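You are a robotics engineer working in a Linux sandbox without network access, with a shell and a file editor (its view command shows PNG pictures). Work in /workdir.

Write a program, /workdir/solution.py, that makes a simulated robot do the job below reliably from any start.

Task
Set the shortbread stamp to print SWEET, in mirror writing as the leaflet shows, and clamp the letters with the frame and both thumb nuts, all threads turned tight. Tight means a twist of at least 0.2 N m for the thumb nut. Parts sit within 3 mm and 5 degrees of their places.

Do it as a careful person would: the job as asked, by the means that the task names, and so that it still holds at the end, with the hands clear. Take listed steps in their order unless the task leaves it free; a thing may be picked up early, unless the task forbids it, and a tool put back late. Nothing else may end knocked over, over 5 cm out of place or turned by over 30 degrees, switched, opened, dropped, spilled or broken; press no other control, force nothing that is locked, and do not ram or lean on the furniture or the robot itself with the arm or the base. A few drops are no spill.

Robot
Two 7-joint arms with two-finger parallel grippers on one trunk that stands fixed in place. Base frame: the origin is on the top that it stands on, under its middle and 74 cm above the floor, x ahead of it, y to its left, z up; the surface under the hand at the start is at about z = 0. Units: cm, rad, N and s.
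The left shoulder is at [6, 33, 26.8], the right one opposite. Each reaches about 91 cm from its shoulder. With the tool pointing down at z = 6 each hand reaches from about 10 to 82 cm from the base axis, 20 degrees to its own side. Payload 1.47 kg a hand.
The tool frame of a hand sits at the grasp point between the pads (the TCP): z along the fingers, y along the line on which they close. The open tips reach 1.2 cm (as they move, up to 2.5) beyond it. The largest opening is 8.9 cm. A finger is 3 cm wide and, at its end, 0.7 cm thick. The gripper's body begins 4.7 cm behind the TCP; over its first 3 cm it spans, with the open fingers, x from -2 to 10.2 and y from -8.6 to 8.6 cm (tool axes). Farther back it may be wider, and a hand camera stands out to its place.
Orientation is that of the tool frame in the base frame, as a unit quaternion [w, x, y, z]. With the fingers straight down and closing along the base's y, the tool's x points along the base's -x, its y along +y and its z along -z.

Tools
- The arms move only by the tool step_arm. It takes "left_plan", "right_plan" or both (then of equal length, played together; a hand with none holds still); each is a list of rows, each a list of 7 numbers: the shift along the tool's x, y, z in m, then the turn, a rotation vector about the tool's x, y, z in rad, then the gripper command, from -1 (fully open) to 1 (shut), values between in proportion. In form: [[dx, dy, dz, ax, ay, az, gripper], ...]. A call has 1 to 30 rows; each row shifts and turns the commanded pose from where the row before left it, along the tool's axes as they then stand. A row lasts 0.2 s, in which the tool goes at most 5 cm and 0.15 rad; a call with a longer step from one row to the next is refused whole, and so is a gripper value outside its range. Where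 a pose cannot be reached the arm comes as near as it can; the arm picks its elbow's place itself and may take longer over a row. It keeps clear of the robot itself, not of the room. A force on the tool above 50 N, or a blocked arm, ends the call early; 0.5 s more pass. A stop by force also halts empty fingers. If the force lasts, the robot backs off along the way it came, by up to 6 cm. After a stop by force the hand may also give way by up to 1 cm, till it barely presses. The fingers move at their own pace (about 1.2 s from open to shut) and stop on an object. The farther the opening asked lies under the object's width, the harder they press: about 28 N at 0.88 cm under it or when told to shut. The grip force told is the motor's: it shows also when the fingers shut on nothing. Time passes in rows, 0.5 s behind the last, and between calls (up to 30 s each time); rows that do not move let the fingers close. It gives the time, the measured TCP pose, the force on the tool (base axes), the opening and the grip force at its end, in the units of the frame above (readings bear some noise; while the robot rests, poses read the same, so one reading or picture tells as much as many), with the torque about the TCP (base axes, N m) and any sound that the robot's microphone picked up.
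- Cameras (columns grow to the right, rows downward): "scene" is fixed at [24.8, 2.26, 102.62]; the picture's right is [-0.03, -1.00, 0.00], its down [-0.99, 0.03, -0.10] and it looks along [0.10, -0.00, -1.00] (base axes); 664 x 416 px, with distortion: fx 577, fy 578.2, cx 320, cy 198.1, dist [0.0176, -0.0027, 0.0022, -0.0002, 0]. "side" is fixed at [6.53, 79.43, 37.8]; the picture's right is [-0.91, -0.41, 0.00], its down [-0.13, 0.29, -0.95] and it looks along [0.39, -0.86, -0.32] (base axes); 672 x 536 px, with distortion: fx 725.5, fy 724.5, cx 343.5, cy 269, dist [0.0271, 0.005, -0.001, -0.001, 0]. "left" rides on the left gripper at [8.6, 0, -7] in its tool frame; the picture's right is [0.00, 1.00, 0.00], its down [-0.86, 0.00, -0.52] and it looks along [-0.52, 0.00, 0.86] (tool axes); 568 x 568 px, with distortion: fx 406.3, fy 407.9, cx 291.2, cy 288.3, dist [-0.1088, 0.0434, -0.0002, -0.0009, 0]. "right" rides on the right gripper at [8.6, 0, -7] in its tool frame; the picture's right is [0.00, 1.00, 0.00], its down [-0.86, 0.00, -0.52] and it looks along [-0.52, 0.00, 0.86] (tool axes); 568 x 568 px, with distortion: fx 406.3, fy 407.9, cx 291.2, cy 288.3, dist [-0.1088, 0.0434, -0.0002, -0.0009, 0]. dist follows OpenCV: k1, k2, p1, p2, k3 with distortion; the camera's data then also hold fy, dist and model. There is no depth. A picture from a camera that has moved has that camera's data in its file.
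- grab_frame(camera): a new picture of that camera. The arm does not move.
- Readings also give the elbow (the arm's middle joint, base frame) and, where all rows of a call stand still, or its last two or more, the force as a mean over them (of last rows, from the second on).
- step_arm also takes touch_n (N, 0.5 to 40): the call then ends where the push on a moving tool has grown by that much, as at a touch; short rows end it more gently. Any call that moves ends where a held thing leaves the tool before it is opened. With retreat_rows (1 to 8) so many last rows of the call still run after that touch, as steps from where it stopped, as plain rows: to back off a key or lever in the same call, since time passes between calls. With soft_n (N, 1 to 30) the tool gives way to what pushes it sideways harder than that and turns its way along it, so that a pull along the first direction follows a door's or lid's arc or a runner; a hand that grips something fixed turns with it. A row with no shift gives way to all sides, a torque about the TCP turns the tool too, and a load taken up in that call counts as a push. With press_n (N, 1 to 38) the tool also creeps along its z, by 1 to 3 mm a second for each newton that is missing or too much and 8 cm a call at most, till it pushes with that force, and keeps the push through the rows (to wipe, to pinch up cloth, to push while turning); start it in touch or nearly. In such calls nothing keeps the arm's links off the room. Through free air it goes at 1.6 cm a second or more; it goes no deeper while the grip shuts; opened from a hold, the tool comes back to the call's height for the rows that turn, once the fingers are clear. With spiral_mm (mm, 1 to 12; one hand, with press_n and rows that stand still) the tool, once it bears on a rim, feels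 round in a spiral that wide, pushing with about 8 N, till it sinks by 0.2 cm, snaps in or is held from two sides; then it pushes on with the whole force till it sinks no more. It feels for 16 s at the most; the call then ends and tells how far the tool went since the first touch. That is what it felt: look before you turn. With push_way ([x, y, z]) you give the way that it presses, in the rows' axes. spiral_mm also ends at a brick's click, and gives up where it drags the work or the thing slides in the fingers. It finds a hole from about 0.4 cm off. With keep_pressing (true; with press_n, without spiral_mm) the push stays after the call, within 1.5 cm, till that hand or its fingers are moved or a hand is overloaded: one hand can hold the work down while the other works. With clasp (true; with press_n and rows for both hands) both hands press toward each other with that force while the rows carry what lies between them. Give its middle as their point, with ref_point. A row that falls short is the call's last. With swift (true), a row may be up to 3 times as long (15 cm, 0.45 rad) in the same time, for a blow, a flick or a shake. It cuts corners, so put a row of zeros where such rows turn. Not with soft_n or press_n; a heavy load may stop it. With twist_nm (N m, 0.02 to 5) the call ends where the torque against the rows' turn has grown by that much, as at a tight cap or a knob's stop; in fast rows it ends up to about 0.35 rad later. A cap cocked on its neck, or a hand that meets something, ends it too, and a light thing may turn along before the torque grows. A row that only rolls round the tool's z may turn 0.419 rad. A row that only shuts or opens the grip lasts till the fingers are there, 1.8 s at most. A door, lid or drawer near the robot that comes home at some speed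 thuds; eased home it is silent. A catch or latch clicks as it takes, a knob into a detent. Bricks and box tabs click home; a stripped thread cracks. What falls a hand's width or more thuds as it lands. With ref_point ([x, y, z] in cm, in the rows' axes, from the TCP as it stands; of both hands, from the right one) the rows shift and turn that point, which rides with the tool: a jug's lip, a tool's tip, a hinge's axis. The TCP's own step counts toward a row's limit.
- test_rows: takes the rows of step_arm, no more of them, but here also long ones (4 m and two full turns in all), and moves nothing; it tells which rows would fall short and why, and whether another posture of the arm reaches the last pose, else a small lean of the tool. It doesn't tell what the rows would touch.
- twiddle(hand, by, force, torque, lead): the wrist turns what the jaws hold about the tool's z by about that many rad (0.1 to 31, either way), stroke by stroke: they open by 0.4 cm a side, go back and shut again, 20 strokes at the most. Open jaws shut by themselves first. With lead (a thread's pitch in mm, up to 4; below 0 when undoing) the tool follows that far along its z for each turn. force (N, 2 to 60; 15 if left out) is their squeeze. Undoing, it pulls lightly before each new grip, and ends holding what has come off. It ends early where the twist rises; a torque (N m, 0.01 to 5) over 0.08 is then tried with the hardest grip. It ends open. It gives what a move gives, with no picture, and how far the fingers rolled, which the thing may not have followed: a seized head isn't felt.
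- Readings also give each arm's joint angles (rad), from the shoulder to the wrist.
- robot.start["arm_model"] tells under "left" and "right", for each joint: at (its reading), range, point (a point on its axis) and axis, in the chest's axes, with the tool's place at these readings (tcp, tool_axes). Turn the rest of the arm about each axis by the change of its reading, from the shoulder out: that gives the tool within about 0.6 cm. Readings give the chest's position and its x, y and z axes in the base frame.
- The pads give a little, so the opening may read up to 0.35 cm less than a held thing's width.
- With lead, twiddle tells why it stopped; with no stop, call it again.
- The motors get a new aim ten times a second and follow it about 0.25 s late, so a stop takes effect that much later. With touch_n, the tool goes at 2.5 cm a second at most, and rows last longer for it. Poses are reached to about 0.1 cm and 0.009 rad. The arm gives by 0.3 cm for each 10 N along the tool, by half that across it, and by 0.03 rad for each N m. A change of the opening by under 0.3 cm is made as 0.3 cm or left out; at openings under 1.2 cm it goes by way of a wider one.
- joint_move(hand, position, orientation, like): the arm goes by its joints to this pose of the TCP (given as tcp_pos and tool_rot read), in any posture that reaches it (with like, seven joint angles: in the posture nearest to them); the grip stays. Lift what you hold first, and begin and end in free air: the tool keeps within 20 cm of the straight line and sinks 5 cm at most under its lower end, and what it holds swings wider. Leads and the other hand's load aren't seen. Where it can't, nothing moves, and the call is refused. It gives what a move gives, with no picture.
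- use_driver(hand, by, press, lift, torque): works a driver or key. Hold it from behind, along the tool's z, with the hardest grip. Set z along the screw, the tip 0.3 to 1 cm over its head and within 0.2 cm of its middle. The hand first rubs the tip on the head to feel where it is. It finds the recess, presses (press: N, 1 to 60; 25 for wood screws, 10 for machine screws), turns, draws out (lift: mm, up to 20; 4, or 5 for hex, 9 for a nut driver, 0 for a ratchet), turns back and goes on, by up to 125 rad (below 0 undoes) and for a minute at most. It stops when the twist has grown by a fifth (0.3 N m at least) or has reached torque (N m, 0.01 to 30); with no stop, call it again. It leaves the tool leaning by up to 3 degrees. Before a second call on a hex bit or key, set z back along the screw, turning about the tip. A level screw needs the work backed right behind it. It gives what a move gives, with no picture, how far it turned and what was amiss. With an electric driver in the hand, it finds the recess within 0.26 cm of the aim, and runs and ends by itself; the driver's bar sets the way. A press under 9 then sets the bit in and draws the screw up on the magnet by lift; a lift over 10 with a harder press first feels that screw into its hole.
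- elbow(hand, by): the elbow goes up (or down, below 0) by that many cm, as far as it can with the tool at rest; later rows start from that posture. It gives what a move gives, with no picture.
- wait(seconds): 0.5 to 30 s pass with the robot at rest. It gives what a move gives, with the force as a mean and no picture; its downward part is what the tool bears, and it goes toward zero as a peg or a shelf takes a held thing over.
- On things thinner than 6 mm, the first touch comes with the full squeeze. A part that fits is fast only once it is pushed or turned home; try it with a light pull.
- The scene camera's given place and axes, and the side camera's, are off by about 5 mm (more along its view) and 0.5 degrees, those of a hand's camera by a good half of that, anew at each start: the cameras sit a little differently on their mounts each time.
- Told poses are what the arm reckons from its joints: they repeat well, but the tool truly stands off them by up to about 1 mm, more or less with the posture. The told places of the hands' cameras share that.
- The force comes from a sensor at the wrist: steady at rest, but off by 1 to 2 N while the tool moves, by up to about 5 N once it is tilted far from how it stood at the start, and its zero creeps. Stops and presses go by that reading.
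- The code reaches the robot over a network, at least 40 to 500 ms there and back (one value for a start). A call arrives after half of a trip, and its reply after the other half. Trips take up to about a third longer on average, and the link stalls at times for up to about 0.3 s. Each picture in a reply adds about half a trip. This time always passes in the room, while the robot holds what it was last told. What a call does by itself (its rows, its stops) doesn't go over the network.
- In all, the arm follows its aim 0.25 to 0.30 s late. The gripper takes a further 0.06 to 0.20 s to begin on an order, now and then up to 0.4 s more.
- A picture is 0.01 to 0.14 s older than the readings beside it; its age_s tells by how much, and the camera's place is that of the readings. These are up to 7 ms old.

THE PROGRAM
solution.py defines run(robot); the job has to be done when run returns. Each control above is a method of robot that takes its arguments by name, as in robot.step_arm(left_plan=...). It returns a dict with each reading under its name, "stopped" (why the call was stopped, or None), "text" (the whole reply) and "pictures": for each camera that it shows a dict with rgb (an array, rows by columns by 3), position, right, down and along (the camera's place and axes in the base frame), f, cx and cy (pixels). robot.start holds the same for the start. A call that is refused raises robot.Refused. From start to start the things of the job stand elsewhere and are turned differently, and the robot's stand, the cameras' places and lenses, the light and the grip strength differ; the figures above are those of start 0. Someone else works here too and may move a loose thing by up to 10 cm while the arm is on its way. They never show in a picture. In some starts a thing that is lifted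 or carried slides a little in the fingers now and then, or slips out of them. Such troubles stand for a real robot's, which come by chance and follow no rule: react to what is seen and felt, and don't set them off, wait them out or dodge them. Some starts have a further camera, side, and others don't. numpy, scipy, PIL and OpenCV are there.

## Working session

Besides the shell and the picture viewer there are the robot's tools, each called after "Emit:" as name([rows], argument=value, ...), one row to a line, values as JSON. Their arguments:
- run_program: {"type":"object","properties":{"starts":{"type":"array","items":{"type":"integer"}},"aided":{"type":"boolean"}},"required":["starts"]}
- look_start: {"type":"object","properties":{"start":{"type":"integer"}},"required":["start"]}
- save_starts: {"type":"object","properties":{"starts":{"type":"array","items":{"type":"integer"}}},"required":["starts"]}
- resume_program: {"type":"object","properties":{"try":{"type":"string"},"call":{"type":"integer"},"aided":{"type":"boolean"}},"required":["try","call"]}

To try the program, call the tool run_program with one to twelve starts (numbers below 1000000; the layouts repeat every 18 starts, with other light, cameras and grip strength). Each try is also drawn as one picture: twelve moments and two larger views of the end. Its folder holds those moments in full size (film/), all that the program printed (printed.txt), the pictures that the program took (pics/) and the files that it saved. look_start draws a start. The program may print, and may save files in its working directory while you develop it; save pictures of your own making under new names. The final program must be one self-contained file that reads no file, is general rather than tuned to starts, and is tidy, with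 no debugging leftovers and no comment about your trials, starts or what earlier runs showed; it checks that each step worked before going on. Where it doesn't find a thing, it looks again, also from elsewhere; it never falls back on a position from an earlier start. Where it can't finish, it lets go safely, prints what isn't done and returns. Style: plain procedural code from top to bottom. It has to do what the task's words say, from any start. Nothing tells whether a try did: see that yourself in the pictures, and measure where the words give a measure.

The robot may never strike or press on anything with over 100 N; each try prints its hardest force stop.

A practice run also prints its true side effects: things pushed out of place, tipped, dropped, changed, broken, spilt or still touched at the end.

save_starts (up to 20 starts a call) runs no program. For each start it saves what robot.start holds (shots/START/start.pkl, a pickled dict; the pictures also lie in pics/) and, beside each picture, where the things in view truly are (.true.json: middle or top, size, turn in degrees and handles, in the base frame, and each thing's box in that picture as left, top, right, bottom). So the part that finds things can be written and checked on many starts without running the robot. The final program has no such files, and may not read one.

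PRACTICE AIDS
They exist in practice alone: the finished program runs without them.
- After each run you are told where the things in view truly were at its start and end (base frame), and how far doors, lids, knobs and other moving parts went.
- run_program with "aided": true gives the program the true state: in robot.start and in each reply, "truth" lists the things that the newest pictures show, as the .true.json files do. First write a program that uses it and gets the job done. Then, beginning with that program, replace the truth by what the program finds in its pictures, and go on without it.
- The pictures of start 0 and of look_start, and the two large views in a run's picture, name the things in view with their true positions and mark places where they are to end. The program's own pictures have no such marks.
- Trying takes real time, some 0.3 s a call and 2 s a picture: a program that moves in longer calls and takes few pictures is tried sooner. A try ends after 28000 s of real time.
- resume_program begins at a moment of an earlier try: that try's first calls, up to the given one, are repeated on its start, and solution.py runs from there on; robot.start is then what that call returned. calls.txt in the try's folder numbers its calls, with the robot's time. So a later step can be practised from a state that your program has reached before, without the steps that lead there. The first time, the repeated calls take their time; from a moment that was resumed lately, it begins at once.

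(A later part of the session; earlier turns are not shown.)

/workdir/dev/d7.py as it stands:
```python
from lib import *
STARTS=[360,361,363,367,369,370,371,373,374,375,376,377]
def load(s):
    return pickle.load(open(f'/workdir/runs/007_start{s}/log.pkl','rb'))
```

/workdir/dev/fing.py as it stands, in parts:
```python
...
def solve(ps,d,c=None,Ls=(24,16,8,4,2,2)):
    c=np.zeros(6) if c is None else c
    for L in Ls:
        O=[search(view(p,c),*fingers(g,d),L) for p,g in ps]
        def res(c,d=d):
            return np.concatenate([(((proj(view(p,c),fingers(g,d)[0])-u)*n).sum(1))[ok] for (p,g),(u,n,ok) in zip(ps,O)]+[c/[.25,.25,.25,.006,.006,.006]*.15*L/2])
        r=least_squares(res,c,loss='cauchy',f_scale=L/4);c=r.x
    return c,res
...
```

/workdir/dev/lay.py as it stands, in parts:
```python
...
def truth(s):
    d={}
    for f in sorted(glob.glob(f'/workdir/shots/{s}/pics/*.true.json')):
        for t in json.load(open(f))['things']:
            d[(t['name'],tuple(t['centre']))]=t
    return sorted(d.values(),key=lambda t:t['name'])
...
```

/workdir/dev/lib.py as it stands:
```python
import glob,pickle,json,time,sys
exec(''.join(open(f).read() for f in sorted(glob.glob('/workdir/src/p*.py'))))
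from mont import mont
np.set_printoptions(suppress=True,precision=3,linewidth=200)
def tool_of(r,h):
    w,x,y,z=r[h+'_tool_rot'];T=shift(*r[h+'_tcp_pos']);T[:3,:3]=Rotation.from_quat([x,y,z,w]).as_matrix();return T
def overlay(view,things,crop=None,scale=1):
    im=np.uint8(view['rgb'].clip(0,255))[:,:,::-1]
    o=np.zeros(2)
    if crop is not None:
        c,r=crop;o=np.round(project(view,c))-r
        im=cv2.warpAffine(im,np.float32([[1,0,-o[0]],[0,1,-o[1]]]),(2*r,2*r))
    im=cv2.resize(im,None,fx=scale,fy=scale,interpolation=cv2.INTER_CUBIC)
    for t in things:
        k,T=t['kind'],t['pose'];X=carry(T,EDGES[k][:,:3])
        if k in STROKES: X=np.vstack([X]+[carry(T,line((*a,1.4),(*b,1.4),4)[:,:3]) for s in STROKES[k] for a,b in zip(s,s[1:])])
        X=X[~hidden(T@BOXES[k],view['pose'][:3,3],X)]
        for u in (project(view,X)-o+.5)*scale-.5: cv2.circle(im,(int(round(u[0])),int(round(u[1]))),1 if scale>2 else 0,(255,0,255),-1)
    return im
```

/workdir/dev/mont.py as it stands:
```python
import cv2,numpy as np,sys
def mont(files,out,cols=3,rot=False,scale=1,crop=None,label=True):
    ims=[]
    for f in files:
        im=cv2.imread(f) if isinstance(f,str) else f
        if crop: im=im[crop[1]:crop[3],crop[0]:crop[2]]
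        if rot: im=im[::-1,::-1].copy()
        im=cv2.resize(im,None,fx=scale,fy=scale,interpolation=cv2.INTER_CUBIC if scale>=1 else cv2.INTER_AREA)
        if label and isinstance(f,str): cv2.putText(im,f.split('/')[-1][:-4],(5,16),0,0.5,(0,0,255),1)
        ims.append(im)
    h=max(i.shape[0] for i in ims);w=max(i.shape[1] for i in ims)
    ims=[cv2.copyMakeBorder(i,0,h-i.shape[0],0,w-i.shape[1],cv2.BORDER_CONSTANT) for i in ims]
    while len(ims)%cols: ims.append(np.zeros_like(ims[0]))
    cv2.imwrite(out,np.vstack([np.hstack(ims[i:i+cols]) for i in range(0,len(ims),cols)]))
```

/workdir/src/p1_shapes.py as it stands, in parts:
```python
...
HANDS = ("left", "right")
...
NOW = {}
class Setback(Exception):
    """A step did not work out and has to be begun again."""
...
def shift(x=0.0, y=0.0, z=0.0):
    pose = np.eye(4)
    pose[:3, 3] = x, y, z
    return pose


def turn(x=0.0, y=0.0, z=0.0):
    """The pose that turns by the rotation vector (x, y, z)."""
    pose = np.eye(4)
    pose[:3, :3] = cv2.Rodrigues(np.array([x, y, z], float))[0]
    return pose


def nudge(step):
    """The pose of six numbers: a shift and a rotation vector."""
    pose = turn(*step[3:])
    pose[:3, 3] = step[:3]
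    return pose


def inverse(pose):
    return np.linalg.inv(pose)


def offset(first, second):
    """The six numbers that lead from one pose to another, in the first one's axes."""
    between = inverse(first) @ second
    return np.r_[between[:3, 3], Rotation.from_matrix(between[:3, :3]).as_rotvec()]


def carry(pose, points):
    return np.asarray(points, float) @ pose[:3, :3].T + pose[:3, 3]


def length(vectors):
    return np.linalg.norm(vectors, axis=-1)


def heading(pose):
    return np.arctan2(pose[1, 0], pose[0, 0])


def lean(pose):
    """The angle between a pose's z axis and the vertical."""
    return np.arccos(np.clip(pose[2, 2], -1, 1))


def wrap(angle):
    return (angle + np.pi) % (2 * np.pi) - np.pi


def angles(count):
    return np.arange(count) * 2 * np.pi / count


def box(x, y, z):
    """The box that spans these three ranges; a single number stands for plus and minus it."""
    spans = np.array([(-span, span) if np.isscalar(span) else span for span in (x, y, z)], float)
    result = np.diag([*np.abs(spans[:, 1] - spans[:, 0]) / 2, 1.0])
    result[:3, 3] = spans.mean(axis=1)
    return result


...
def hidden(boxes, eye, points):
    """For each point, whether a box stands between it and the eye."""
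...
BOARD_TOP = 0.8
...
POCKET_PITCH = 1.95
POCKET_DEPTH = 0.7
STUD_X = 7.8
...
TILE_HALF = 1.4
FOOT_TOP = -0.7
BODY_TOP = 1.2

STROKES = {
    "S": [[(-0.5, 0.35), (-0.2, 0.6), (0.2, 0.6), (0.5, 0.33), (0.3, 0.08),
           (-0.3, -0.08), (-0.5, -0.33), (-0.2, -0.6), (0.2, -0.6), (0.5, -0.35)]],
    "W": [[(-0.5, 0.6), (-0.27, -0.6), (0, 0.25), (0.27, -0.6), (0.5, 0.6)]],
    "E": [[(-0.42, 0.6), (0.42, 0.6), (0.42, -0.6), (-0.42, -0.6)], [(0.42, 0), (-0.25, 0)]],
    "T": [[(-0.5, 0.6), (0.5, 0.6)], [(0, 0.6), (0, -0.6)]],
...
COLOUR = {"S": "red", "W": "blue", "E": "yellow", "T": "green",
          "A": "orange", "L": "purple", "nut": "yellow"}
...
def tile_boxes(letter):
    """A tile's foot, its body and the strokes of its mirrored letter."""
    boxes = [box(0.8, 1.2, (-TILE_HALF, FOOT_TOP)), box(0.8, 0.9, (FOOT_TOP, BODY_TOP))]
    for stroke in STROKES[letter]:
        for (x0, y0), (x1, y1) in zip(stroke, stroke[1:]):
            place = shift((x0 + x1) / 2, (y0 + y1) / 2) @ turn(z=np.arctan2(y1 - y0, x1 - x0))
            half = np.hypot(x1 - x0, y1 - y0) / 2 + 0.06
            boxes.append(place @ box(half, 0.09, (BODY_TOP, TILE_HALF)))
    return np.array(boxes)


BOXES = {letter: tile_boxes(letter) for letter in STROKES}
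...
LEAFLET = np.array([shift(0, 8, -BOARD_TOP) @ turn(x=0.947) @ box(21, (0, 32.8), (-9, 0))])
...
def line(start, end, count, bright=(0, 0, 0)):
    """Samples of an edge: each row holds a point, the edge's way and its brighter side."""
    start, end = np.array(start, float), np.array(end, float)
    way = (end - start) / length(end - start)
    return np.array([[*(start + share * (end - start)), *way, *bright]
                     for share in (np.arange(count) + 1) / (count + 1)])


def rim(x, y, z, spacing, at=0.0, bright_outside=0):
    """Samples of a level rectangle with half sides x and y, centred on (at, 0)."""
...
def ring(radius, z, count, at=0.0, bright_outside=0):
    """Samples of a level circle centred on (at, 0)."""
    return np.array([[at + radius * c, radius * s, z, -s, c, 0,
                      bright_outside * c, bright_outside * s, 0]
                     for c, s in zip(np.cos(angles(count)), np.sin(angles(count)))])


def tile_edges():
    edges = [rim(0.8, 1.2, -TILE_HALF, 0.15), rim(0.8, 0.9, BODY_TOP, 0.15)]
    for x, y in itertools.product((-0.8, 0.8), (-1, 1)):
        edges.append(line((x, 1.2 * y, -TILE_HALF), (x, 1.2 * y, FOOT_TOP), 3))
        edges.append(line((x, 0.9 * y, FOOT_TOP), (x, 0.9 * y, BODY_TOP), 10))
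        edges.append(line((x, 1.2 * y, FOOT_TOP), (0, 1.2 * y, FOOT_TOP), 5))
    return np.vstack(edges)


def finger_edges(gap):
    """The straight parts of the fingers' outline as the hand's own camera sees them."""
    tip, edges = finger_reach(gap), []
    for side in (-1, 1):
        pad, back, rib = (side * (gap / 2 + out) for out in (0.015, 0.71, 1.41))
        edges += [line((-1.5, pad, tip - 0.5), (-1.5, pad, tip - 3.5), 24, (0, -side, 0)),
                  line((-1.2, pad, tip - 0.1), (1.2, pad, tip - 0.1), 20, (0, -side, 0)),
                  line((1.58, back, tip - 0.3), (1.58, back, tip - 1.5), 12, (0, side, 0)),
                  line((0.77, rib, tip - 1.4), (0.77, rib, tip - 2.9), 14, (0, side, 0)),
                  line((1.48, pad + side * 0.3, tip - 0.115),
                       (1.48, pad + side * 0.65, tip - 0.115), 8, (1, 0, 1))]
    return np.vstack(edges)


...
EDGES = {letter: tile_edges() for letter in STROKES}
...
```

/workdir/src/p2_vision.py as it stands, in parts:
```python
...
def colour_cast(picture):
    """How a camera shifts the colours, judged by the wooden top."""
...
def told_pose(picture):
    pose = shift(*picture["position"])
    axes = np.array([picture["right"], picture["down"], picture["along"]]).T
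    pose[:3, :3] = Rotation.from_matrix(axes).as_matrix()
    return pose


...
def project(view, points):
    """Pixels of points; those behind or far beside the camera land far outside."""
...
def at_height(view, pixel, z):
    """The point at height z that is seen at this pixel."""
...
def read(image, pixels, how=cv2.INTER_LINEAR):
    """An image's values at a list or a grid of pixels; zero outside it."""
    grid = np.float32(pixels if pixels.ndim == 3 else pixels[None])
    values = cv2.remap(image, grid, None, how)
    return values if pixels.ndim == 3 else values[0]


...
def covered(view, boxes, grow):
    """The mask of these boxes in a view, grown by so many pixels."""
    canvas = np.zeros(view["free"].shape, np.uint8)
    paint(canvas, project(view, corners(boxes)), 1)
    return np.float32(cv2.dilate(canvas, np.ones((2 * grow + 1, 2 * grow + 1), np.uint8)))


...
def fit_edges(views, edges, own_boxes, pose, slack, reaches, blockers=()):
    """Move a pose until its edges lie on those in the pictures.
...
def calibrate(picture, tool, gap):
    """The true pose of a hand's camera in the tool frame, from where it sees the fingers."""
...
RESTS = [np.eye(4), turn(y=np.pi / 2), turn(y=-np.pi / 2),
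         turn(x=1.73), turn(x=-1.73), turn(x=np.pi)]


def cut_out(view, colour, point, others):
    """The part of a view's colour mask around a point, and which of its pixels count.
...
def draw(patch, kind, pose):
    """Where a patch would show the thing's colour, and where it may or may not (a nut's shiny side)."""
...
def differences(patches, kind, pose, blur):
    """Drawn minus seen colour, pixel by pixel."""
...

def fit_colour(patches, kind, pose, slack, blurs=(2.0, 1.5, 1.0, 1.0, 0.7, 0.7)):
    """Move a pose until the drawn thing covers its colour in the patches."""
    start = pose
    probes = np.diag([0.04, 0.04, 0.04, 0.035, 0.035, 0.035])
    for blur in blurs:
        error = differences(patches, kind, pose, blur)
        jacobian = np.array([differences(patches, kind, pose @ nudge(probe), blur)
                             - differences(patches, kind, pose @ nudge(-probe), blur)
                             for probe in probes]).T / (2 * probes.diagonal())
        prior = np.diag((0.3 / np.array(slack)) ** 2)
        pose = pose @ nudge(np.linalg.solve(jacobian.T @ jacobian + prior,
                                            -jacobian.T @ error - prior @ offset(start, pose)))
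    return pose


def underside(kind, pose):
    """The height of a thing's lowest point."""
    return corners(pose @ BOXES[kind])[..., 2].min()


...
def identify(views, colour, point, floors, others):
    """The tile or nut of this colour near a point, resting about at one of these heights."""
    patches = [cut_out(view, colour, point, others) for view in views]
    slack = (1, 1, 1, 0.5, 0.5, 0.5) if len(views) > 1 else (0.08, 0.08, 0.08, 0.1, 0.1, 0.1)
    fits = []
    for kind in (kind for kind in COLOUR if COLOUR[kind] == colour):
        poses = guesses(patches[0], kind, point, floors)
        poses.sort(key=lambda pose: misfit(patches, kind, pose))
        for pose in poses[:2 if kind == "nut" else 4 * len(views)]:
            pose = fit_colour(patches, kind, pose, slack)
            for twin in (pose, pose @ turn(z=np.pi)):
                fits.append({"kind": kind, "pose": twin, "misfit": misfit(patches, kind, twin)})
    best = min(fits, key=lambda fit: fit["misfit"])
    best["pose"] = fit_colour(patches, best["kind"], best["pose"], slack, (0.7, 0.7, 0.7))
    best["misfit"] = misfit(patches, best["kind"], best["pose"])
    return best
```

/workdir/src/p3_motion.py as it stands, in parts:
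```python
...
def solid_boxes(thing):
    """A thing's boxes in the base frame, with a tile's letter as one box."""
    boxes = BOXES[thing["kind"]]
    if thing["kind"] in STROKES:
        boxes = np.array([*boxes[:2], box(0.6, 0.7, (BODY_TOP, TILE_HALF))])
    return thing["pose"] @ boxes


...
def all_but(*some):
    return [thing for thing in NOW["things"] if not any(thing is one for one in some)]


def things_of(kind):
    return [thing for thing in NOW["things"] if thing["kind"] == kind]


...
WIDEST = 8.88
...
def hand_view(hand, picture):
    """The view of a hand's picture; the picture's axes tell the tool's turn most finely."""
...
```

```bash
cd /workdir/dev && cat > d5.py <<'E'
from lib import *
P=pickle.load(open('/workdir/runs/005_start2/pics.pkl','rb'))
S=pickle.load(open('/workdir/shots/2/start.pkl','rb'))
def setup(S):
    NOW['told mount']={h:inverse(tool_of(S,h))@told_pose(S['pictures'][h]) for h in HANDS}
    NOW['mount']={h:calibrate(S['pictures'][h],tool_of(S,h),WIDEST)[0] for h in HANDS}
    NOW['cast']={h:colour_cast(S['pictures'][h]) for h in HANDS}
setup(S)
def V(i):
    NOW['reply']=P[i]['read'];return hand_view(P[i]['cam'],P[i])
E
python - <<'E'
from d5 import *
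for i,p in enumerate(P): print(i,p['tag'],p['cam'],p['read'][p['cam']+'_tcp_pos'],p['read'][p['cam']+'_finger_gap'])
I=[i for i,p in enumerate(P) if p['tag']=='tile']
ims=[]
for k,(col,pt) in enumerate((('red',(24,4.6,1.4)),('blue',(35.8,29.3,1.4)),('yellow',(44.4,35.5,2.2)),('green',(46,48.2,1.4)))):
    vs=[V(i) for i in I[3*k:3*k+3]]
    for n in (1,2,3):
        t0=time.time();t=identify(vs[:n],col,np.array(pt),[0.8 if pt[2]>2 else 0],[])
        print(col,n,t['kind'],t['pose'][:3,3],np.degrees([heading(t['pose']),lean(t['pose'])]),round(t['misfit'],3),round(time.time()-t0,2))
    T,sh,n=fit_edges(vs,EDGES[t['kind']],BOXES[t['kind']],t['pose'],(.2,.2,.2,.1,.1,.1),(3,2,2));print('   edges',T[:3,3],np.degrees([heading(T),lean(T)]),sh,n)
    ims+=[overlay(v,[dict(t,pose=T)],(t['pose'][:3,3],60),4) for v in vs]
mont(ims,'m1.png',cols=3,scale=0.9)
E
```

```text
0 block left [35.32, 9.99, 21.63] 8.87
1 block left [44.56, 9.96, 18.83] 8.87
2 block left [42.26, 6.65, 18.66] 8.87
3 block left [42.3, 13.31, 18.62] 8.87
4 block left [40.48, 10.2, 22.82] 8.87
5 block left [37.34, 5.83, 15.48] 8.87
6 block left [40.91, 11.15, 13.08] 8.87
7 tile left [34.39, 11.3, 8.89] 8.87
8 tile left [31.3, 10.36, 10.82] 8.87
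9 tile left [31.68, 12.18, 10.81] 8.87
10 tile left [38.89, 29.31, 8.96] 8.87
11 tile left [35.76, 28.31, 10.81] 8.87
12 tile left [36.17, 30.2, 10.82] 8.87
13 tile left [46.08, 36.97, 9.89] 8.87
14 tile left [42.94, 36.03, 11.83] 8.87
15 tile left [43.37, 37.88, 11.84] 8.87
16 tile left [49.12, 48.18, 8.88] 8.87
17 tile left [45.96, 47.21, 10.79] 8.87
18 tile left [46.37, 49.05, 10.83] 8.87
19 frame right [40.03, -9.95, 20.63] 8.87
20 frame right [49.22, -10.01, 17.82] 8.87
21 frame right [47.03, -13.3, 17.62] 8.87
22 frame right [47.0, -6.72, 17.66] 8.87
23 frame right [44.36, -9.59, 25.69] 8.87
24 frame right [42.1, -14.14, 14.5] 8.87
25 frame right [45.64, -8.87, 12.08] 8.87
26 grip a right [33.98, -9.53, 29.76] 8.87
27 grip b right [33.98, -9.53, 29.76] 8.87
28 grip c right [33.98, -9.53, 29.76] 8.87
red 1 S [23.901  4.441  0.924] [123.276   2.819] 0.046 0.38
red 2 S [24.041  4.666  1.412] [122.813   1.088] 0.049 0.97
red 3 S [24.034  4.665  1.394] [123.586   1.161] 0.053 1.28
   edges [24.03   4.681  1.424] [122.664   1.934] 0.6910112359550562 246
blue 1 W [35.927 29.253  1.063] [-16.113   1.236] 0.027 0.26
blue 2 W [35.868 29.293  1.402] [-13.69    1.852] 0.106 0.56
blue 3 W [35.846 29.275  1.387] [-15.921   1.437] 0.107 1.01
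   edges [35.867 29.273  1.314] [-16.044   0.108] 0.7441860465116279 256
yellow 1 E [44.533 35.416  1.923] [5.885 1.065] 0.022 0.3
yellow 2 E [44.454 35.463  2.28 ] [5.226 1.983] 0.045 0.64
yellow 3 E [44.441 35.458  2.272] [4.655 0.978] 0.057 1.18
   edges [44.421 35.452  2.274] [5.776 0.805] 0.7067039106145251 253
green 1 T [46.076 48.197  0.929] [-89.177   0.796] 0.02 0.26
green 2 T [46.032 48.227  1.38 ] [-89.179   0.212] 0.043 0.62
green 3 T [46.022 48.212  1.407] [-89.403   0.38 ] 0.04 1.04
   edges [46.028 48.17   1.314] [-88.638   3.07 ] 0.6666666666666666 218
```

View /workdir/dev/m1.png

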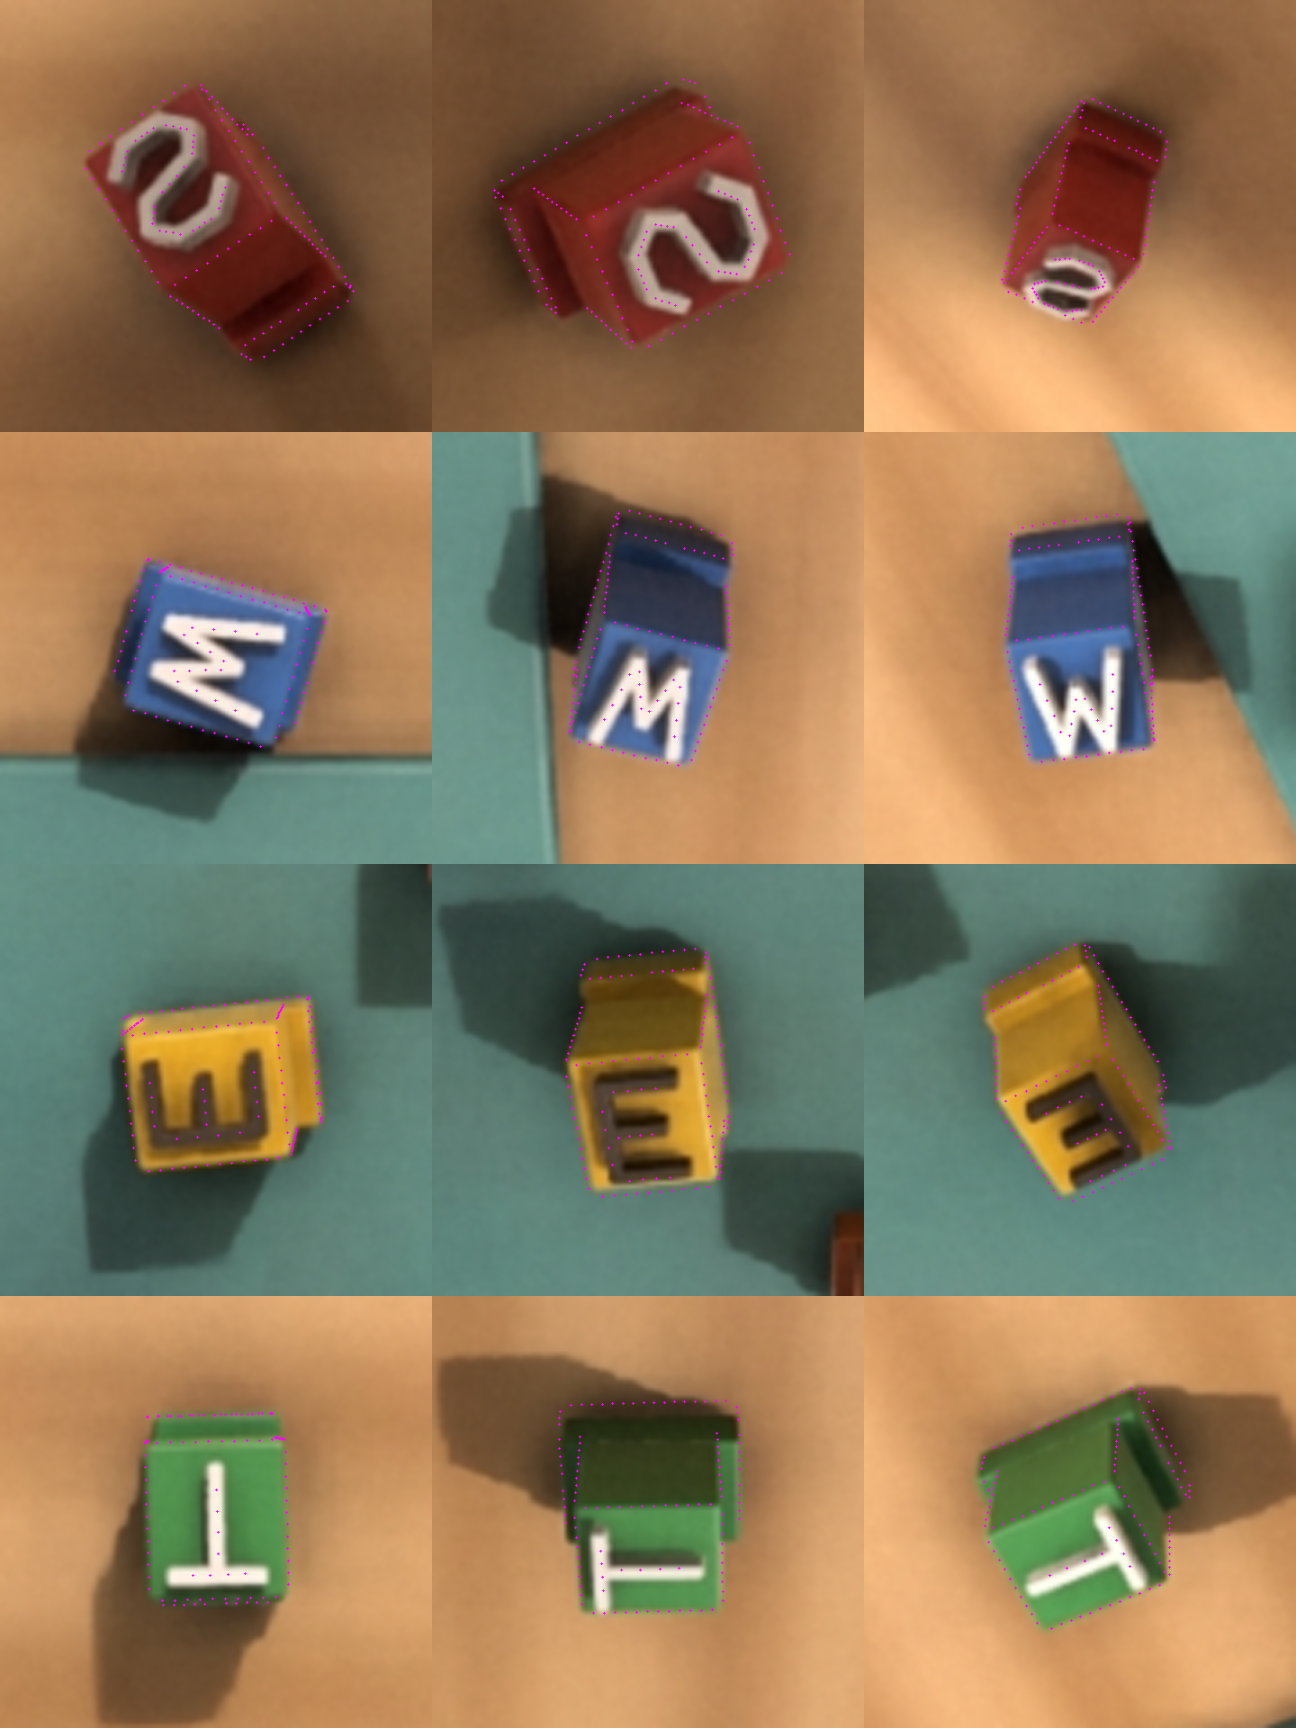

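```bash
cd /workdir/dev && cat > t4.py <<'E'
from d5 import *
import lib
from scipy.optimize import least_squares
I=[i for i,p in enumerate(P) if p['tag']=='tile']
D=[]
for k,(col,pt) in enumerate((('red',(24,4.6,1.4)),('blue',(35.8,29.3,1.4)),('yellow',(44.4,35.5,2.2)),('green',(46,48.2,1.4)))):
    vs=[V(i) for i in I[3*k:3*k+3]]
    t=identify(vs,col,np.array(pt),[0.8 if pt[2]>2 else 0],[])
    T=shift(*t['pose'][:2,3],pt[2])@turn(z=heading(t['pose']))
    for v in vs: D.append([t['kind'],T,cut_out(v,col,T[:3,3],[])])
def boxes(letter,p):
    fx,fy,bx,by,ft,bt,sw,ext,sx,sy,bot=p
    b = [box(fx, fy, (-bot, ft)), box(bx, by, (ft, bt))]
    for stroke in STROKES[letter]:
        st=np.array(stroke)*(sx,sy)
        for (x0, y0), (x1, y1) in zip(st, st[1:]):
            place = shift((x0 + x1) / 2, (y0 + y1) / 2) @ turn(z=np.arctan2(y1 - y0, x1 - x0))
            b.append(place @ box(np.hypot(x1 - x0, y1 - y0) / 2 + ext, sw, (bt, TILE_HALF)))
    return np.array(b)
p=np.array([.8,1.2,.8,.9,-.7,1.2,.09,.06,1,1,1.4])
def R(p):
    for L in 'SWET': BOXES[L]=boxes(L,p)
    return np.concatenate([differences([d[2]],d[0],d[1],1.0) for d in D])
for it in range(8):
    R(p)
    for d in D: d[1]=fit_colour([d[2]],d[0],d[1],(1,1,1e-4,1e-5,1e-5,1),(1,1))
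    r=R(p);J=np.array([(R(p+e)-R(p-e))/.06 for e in np.eye(len(p))*.03]).T
    p=p-np.linalg.solve(J.T@J+np.eye(len(p))*30,J.T@r);print(p,(r*r).sum())
R(p)
ims=[]
for d in D:
    b,_=draw(d[2],d[0],d[1]);ims.append(np.uint8(np.dstack([b,d[2]['mask'],b])*255))
mont(ims,'m1.png',cols=6,scale=3)
E
python t4.py
```

```text
[ 0.747  1.158  0.767  0.855 -0.568  1.168  0.104  0.054  0.978  1.008  1.329] 611.9912
[ 0.736  1.155  0.76   0.841 -0.527  1.148  0.102  0.046  0.972  1.006  1.279] 279.96112
[ 0.733  1.158  0.76   0.835 -0.472  1.139  0.101  0.041  0.972  1.007  1.246] 253.1044
[ 0.733  1.158  0.76   0.832 -0.459  1.136  0.101  0.034  0.975  1.008  1.248] 249.95482
[ 0.734  1.16   0.761  0.829 -0.477  1.138  0.101  0.036  0.971  1.006  1.245] 248.99045
[ 0.734  1.157  0.76   0.83  -0.462  1.136  0.101  0.035  0.971  1.007  1.249] 249.10098
[ 0.734  1.158  0.761  0.829 -0.47   1.137  0.101  0.036  0.97   1.007  1.247] 246.79453
[ 0.734  1.159  0.761  0.828 -0.481  1.139  0.102  0.036  0.971  1.005  1.241] 247.7017
```

View /workdir/dev/m1.png

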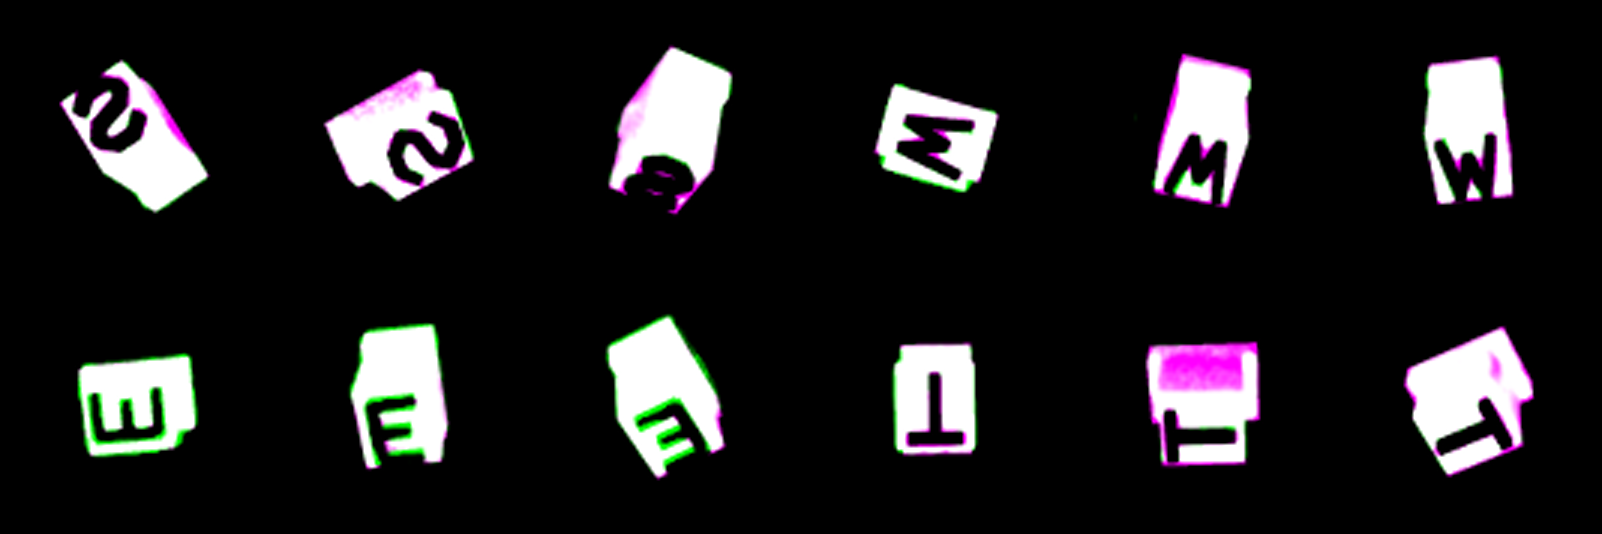

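```bash
cd /workdir/dev && cat > t5.py <<'E'
from d5 import *
I=[i for i,p in enumerate(P) if p['tag']=='tile']
ims=[]
def rectify(v,T,w,h,s=110):
    xs,ys=np.meshgrid(np.arange(-w*s/2,w*s/2)/s,-np.arange(-h*s/2,h*s/2)/s)
    im=read(v['rgb'],project(v,carry(T,np.dstack([xs,ys,0*xs]))),cv2.INTER_CUBIC)
    return np.uint8(255*(im.clip(0,255)/255)**.6)[:,:,::-1].copy()
for k,(col,pt) in enumerate((('red',(24,4.6,1.4)),('blue',(35.8,29.3,1.4)),('yellow',(44.4,35.5,2.2)),('green',(46,48.2,1.4)))):
    vs=[V(i) for i in I[3*k:3*k+3]]
    t=identify(vs,col,np.array(pt),[0.8 if pt[2]>2 else 0],[])
    T=shift(*t['pose'][:2,3],pt[2])@turn(z=heading(t['pose']))
    for v in vs:
        T2=fit_edges([v],rim(.8,.9,1.2,.1),(),T,(.2,.2,1e-4,1e-5,1e-5,.1),(3,2,2))[0]
        e=carry(inverse(T2),v['pose'][:3,3]);e/=length(e)
        if abs(e[0])>.35:
            im=rectify(v,T2@shift(.8*np.sign(e[0]))@turn(z=np.pi/2)@turn(x=np.pi/2),3,3.6)
            for z in np.arange(-1.4,1.5,.2): im[int(198-z*110),::8 if abs(z+.6)>.01 else 3]=255
            for y in (-1.2,-.9,.9,1.2): im[::6,int(165+y*110)]=255
            ims.append(im)
mont(ims,'m1.png',cols=4,scale=1.3)
vs=[V(i) for i in range(7)]
T=shift(42.3,10,3.2)@turn(z=-np.pi/2);ims=[]
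for v in vs:
    T2,sh,n=fit_edges([v],EDGES['block'],BOXES['block'],T,(.5,.5,.5,.02,.02,.05),(8,4,2,2));e=carry(inverse(T2),v['pose'][:3,3])
    print(offset(T,T2)*(1,1,1,57,57,57),sh,n,e)
    if abs(e[1])>5:
      for y in(-1.25,2.5):
        im=rectify(v,T2@shift(0,y*np.sign(e[1]),-1.2)@turn(x=np.pi/2),4,3.2)
        for z in np.arange(-1.2,1.3,.2): im[int(176-z*110),::8 if abs(z-.4)>.01 else 3]=255
        ims.append(im)
mont(ims,'m2.png',cols=4)
E
python t5.py
```

```text
[ 0.095  0.035 -0.026  0.378 -0.019 -0.112] 1.0 358 [ -0.487 -15.492  25.785]
[ 0.097  0.03  -0.051  0.278 -0.14  -0.184] 0.9888268156424581 354 [-0.382 -2.269 25.97 ]
[ 0.004  0.027 -0.039  0.044  0.059 -0.217] 0.9916201117318436 355 [11.174 -0.445 23.594]
[ 0.103 -0.02  -0.065 -0.156 -0.135 -0.237] 0.9916201117318436 355 [-11.247   0.268  23.562]
[ 0.058  0.001 -0.045 -0.355  0.042 -0.204] 1.0 358 [ 0.75   2.521 29.958]
[ 0.054  0.03  -0.045  0.181  0.045 -0.167] 0.9830985915492958 349 [ 10.229 -12.734  17.737]
[ 0.084  0.006 -0.03   0.117 -0.11  -0.198] 0.9971830985915493 354 [-7.053 -7.69  17.209]
```

View /workdir/dev/m1.png

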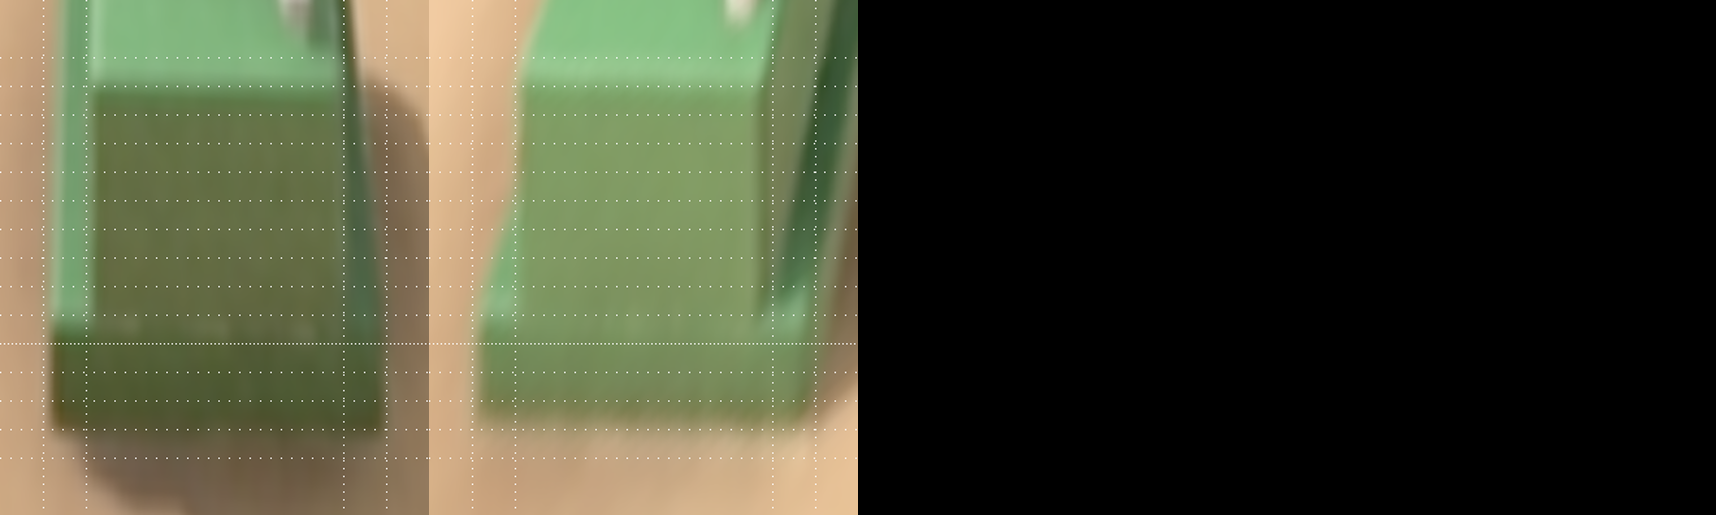

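View /workdir/dev/m2.png

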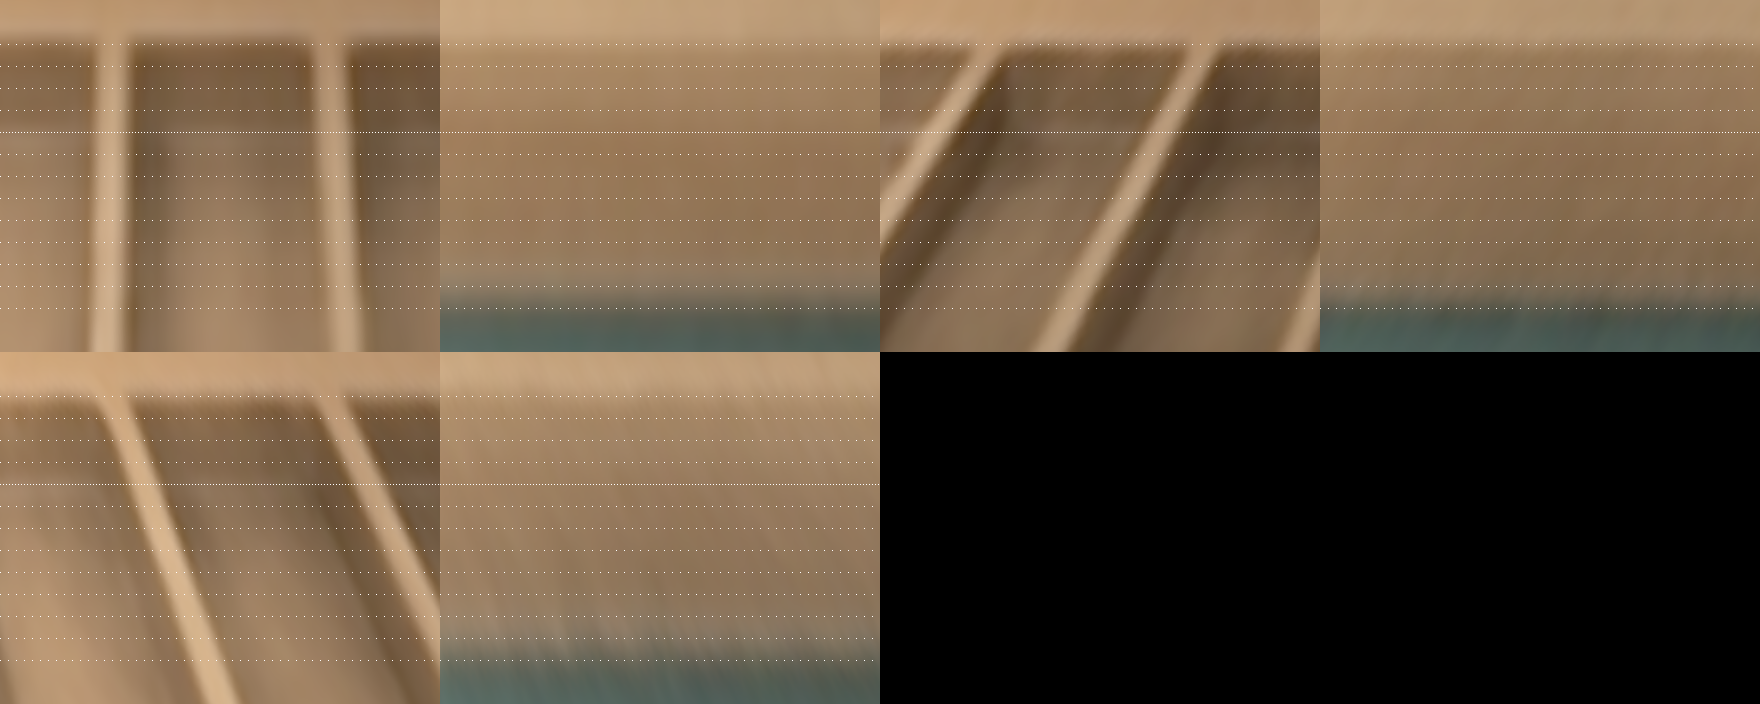

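```bash
cd /workdir && python - <<'E'
p='src/p1_shapes.py';s=open(p).read()
s=s.replace("POCKET_DEPTH = 0.7","POCKET_DEPTH = 0.8").replace("FOOT_TOP = -0.7","FOOT_TOP = -0.6").replace("BODY_TOP = 1.2","BODY_TOP = 1.08")
s=s.replace('''    """A tile's foot, its body and the strokes of its mirrored letter."""
    boxes = [box(0.8, 1.2, (-TILE_HALF, FOOT_TOP)), box(0.8, 0.9, (FOOT_TOP, BODY_TOP))]''','''    """A tile's foot, its body and the strokes of its mirrored letter, less their round edges."""
    boxes = [box(0.76, 1.16, (-1.36, FOOT_TOP)), box(0.76, 0.85, (FOOT_TOP, BODY_TOP))]''')
s=s.replace("/ 2 + 0.06\n            boxes.append(place @ box(half, 0.09, (BODY_TOP, TILE_HALF)))","/ 2 + 0.04\n            boxes.append(place @ box(half, 0.1, (BODY_TOP, 1.33)))")
old=s[s.index("def tile_edges"):s.index("def finger_edges")]
new='''def tile_edges():
    edges = [rim(0.78, 1.18, -1.38, 0.12), rim(0.78, 0.88, BODY_TOP, 0.12)]
    for x, y in itertools.product((-0.78, 0.78), (-1, 1)):
        edges.append(line((x, 1.18 * y, -1.38), (x, 1.18 * y, FOOT_TOP), 4))
        edges.append(line((x, 0.88 * y, FOOT_TOP), (x, 0.88 * y, BODY_TOP), 10))
        edges.append(line((x, 1.18 * y, FOOT_TOP), (0, 1.18 * y, FOOT_TOP), 5))
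    return np.vstack(edges)


'''
s=s.replace(old,new)
open(p,'w').write(s)
p='src/p2_vision.py';s=open(p).read()
old=s[s.index("def fit_colour"):s.index("def underside")]
new='''def fit_colour(patches, kind, pose, ways, blurs=(2.0, 1.5, 1.0, 1.0, 0.7, 0.7)):
    """Move a pose until the drawn thing covers its colour in the patches.

    ways lists the shifts and turns that are allowed, each as six numbers in base axes.
    """
    for blur in blurs:
        probes = 0.04 * np.hstack([ways[:, :3] @ pose[:3, :3], ways[:, 3:] @ pose[:3, :3]])
        error = differences(patches, kind, pose, blur)
        jacobian = np.array([differences(patches, kind, pose @ nudge(probe), blur)
                             - differences(patches, kind, pose @ nudge(-probe), blur)
                             for probe in probes]).T / 2
        step = np.linalg.solve(jacobian.T @ jacobian + 0.03 * np.eye(len(ways)), -jacobian.T @ error)
        pose = pose @ nudge(step @ probes)
    return pose


'''
s=s.replace(old,new)
s=s.replace('''    slack = (1, 1, 1, 0.5, 0.5, 0.5) if len(views) > 1 else (0.08, 0.08, 0.08, 0.1, 0.1, 0.1)
''','''    ways = ANY_WAY if len(views) > 1 else ON_THE_LEVEL
''').replace("pose = fit_colour(patches, kind, pose, slack)","pose = fit_colour(patches, kind, pose, ways)").replace('best["pose"], slack, (0.7','best["pose"], ways, (0.7')
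s=s.replace('''         turn(x=1.73), turn(x=-1.73), turn(x=np.pi)]
''','''         turn(x=1.74), turn(x=-1.74), turn(x=np.pi)]
ANY_WAY = np.eye(6)
ON_THE_LEVEL = ANY_WAY[[0, 1, 5]]
''')
open(p,'w').write(s)
E
cat > src/p4_finding.py <<'E'


# ------------------------------------------------------------------- finding

MAP_STEP = 0.25
MAP = np.stack(np.meshgrid(np.arange(0, 85, MAP_STEP), np.arange(-85, 85, MAP_STEP)), axis=-1)


def edge_map(views, images, z):
    """The direction of edges at height z as seen from above, as doubled angles."""
    total, count = np.zeros(MAP.shape, np.float32), np.full(MAP.shape[:2], 0.01, np.float32)
    for view, image in zip(views, images):
        pixels = project(view, np.dstack([MAP, np.full(count.shape, z)]))
        seen = cv2.erode(read(view["free"], pixels), np.ones((5, 5)))
        flat = np.atleast_3d(read(cv2.GaussianBlur(image, (0, 0), 0.8), pixels))
        dy, dx = np.gradient(flat, axis=(0, 1))
        doubled = np.dstack([(dx * dx - dy * dy).sum(axis=2), 2 * (dx * dy).sum(axis=2)])
        total += doubled * (seen / (length(doubled) + 0.015))[..., None]
        count += seen
    return total / count[..., None]


def likely_places(field, edges, z, count):
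    """The level poses at which these edges match an edge map best."""
    middle = int(length(edges[:, :2]).max() / MAP_STEP) + 4
    field = np.pad(field, ((middle, middle), (middle, middle), (0, 0)))
    matches = []
    for yaw in np.arange(-np.pi, 0, 2 / middle):
        turned = turn(z=yaw)
        columns, rows = np.int32(np.round(carry(turned, edges[:, :3])[:, :2] / MAP_STEP)).T + middle
        x, y, _ = carry(turned, edges[:, 3:6]).T
        pattern = np.zeros((2 * middle + 1, 2 * middle + 1, 2), np.float32)
        pattern[rows, columns] = np.c_[x * x - y * y, 2 * x * y]
        match = cv2.matchTemplate(field, cv2.GaussianBlur(pattern, (0, 0), 0.8), cv2.TM_CCORR)
        _, best, _, (column, row) = cv2.minMaxLoc(match)
        matches.append((best, shift(*MAP[row, column], z) @ turned))
    places = []
    for _, pose in sorted(matches, key=lambda match: -match[0]):
        if len(places) < count and all(length((pose - other)[:2, 3]) > 0.6 for other in places):
            places.append(pose)
    return places


def find_board(views):
    """Find the teal board; the leaflet stands at its far edge."""
    field = edge_map(views, [view["masks"]["teal"] for view in views], BOARD_TOP)
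    pose = likely_places(field, EDGES["board"], BOARD_TOP, 1)[0]
    inside = carry(pose, rim(32, 7, 0, 1.0)[:, :3])
    teal = np.max([read(view["masks"]["teal"], project(view, inside)) for view in views], axis=0)
    if teal.mean() < 0.5:
        raise Setback("the work board is not to be seen")
    NOW["board"] = fit_edges(views, EDGES["board"], (), pose,
                             (0.5, 0.5, 1e-3, 1e-5, 1e-5, 0.02), (6, 4, 4))[0]


def without_leaflet(view):
    """The same view, but for the leaflet with its drawings of all the parts."""
    return dict(view, free=view["free"] * (1 - covered(view, NOW["board"] @ LEAFLET, 0)))


def find_plate(views, kind, heights):
    """Find the block or the frame by its edges; None if it is not to be seen."""
    views = [without_leaflet(view) for view in views]
    images = [np.log(view["rgb"] + 15) for view in views]
    fits = []
    for z in heights:
        for pose in likely_places(edge_map(views, images, z), EDGES[kind], z, 3):
            points = carry(pose, EDGES[kind][:, :3])
            view = max(views, key=lambda view: read(view["free"], project(view, points)).mean()
                       - 0.005 * length((view["pose"] - pose)[:3, 3]))
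            fits.append(fit_edges([view], EDGES[kind], BOXES[kind], pose,
                                  (0.5, 0.5, 0.5, 0.1, 0.1, 0.1), (5, 4, 3, 3, 2, 2)))
    pose, _, good = max(fits, key=lambda fit: fit[2])
    return {"kind": kind, "pose": pose} if good > 0.55 * len(EDGES[kind]) else None


def floor_under(points):
    """The height of the table or the board under each point."""
    on_board = (np.abs(carry(inverse(NOW["board"]), points)[..., :2]) < (33, 8)).all(axis=-1)
    return on_board * BOARD_TOP


def floors_near(point):
    """The heights of what a small thing near this point may rest on."""
    floors = set(floor_under(point + ring(1.5, 0, 8)[:, :3]))
    for plate in things_of("block") + things_of("frame"):
        if (np.abs(carry(inverse(plate["pose"]), point)[:2]) < (10.5, 3.5)).all():
            floors.add(plate["pose"][2, 3])
    return sorted(floors)


def small_things():
    return [thing for thing in NOW["things"] if thing["kind"] in COLOUR and "seat" not in thing]


def in_plain_view(view, point, but=None):
    """Whether a small thing at this point would be seen whole."""
    points = point + ring(1.9, 0, 12)[:, :3] @ view["pose"][:3, :3].T
    if read(view["free"], project(view, points)).min() < 0.99:
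        return False
    return not any(hidden(solid_boxes(other), view["pose"][:3, 3], point[None])[0]
                   for other in all_but(but))


def still_there(view, thing):
    """Whether a view shows the thing's colour at its place."""
    patch = cut_out(view, COLOUR[thing["kind"]], thing["pose"][:3, 3], ())
    body = draw(patch, thing["kind"], thing["pose"])[0] * patch["counts"]
    return (body * patch["mask"]).sum() >= 0.4 * body.sum()


def unexplained(view, colour, known):
    """The pixels in the middle of patches of a colour that none of the known things accounts for."""
    scale = view["focal"][0] / view["pose"][2, 3]
    mask = view["masks"][colour] * view["free"]
    for thing in known:
        if COLOUR.get(thing["kind"]) == colour:
            mask = mask * (1 - covered(view, solid_boxes(thing), int(0.4 * scale)))
    closed = cv2.morphologyEx(np.uint8(mask > 0.6), cv2.MORPH_CLOSE, np.ones((int(0.3 * scale) + 1,) * 2))
    _, _, stats, middles = cv2.connectedComponentsWithStats(closed)
    areas = stats[1:, cv2.CC_STAT_AREA] / scale ** 2
    order = np.argsort(-areas)
    return [middles[1 + index] for index in order if 1.3 < areas[index] < 30][:5]


def notice(view):
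    """Forget the tiles and nuts that have gone from a view and take note of new ones."""
    view = without_leaflet(view)
    for thing in small_things():
        if in_plain_view(view, thing["pose"][:3, 3], thing) and not still_there(view, thing):
            NOW["things"] = all_but(thing)
    held = [dict(thing, pose=NOW["aim"][hand] @ thing["pose"])
            for hand, thing in NOW["held"].items() if thing]
    for colour in COLOUR.values():
        for pixel in unexplained(view, colour, NOW["things"] + held):
            floors = floors_near(at_height(view, pixel, 2.0))
            point = at_height(view, pixel, floors[-1] + 1.0)
            if not in_plain_view(view, point):
                continue
            thing = identify([view], colour, point, floors, NOW["things"] + held)
            rivals = [other for other in small_things()
                      if length((other["pose"] - thing["pose"])[:2, 3]) < 1.4]
            if thing["misfit"] < min([0.3] + [other["misfit"] for other in rivals]):
                NOW["things"] = all_but(*rivals) + [thing]
E
cd dev && cat > t6.py <<'E'
from d7 import *
NAME={'red':'S','blue':'W','yellow':'E','green':'T','orange':'A','purple':'L','thumb':'nut','letter':'frame'}
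def kind_of(t): return 'block' if 'block' in t['name'] else NAME.get(t['name'].split()[0])
for s in (map(int,sys.argv[1:]) if len(sys.argv)>1 else STARTS):
    d=load(s);NOW.update(d['now']);S=d['now']['start'];t0=time.time()
    NOW['mount']={h:calibrate(S['pictures'][h],tool_of(S,h),WIDEST)[0] for h in HANDS}
    vs=[];truth={}
    for l in d['log'][4:]:
        NOW['reply']=l['reply'];vs.append(hand_view(l['hand'],l['picture']))
        for t in l['truth']: truth[t['name'],tuple(t['centre'])]=t
    tb=NOW['board'];find_board(vs);print('==',s,'board',offset(tb,NOW['board'])*(1,1,1,57,57,57))
    NOW['things']=[t for t in (find_plate(vs,'block',(2.4,3.2)),find_plate(vs,'frame',(0.9,2.5))) if t]
    t1=time.time()
    for v in vs: notice(v)
    out=[]
    for t in NOW['things']:
        c=min(truth.values(),key=lambda c:length(np.array(c['centre'][:2])-t['pose'][:2,3]));c['hit']=1
        e=t['pose'][:3,3]-c['centre'];ye=np.degrees(wrap(heading(t['pose'])-np.radians(c['yaw'])))
        if t['kind'] in('S','block','frame'): ye=(ye+90)%180-90
        if t['kind']=='nut': ye=0
        e[2]-={'block':.43,'frame':.22}.get(t['kind'],0)
        le=np.degrees(lean(t['pose']))-c['tilt']
        if kind_of(c)!=t['kind'] or length(e)>.35 or abs(ye)>6 or abs(le)>8: print('  !',t['kind'],c['name'],e,round(ye),round(le),c['tilt'],round(t.get('misfit',0),2))
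        out.append(f"{t['kind']} {t.get('misfit',0):.2f}")
    print('  ',' '.join(out),'missing',[(c['name'],c['centre']) for c in truth.values() if kind_of(c) and 'hit' not in c],round(t1-t0,1),round(time.time()-t1,1))
E
python t6.py
```

```text
Traceback (most recent call last):
  File "/workdir/dev/t6.py", line 11, in <module>
    tb=NOW['board'];find_board(vs);print('==',s,'board',offset(tb,NOW['board'])*(1,1,1,57,57,57))
                    ~~~~~~~~~~^^^^
  File "<string>", line 870, in find_board
lib.Setback: the work board is not to be seen
```

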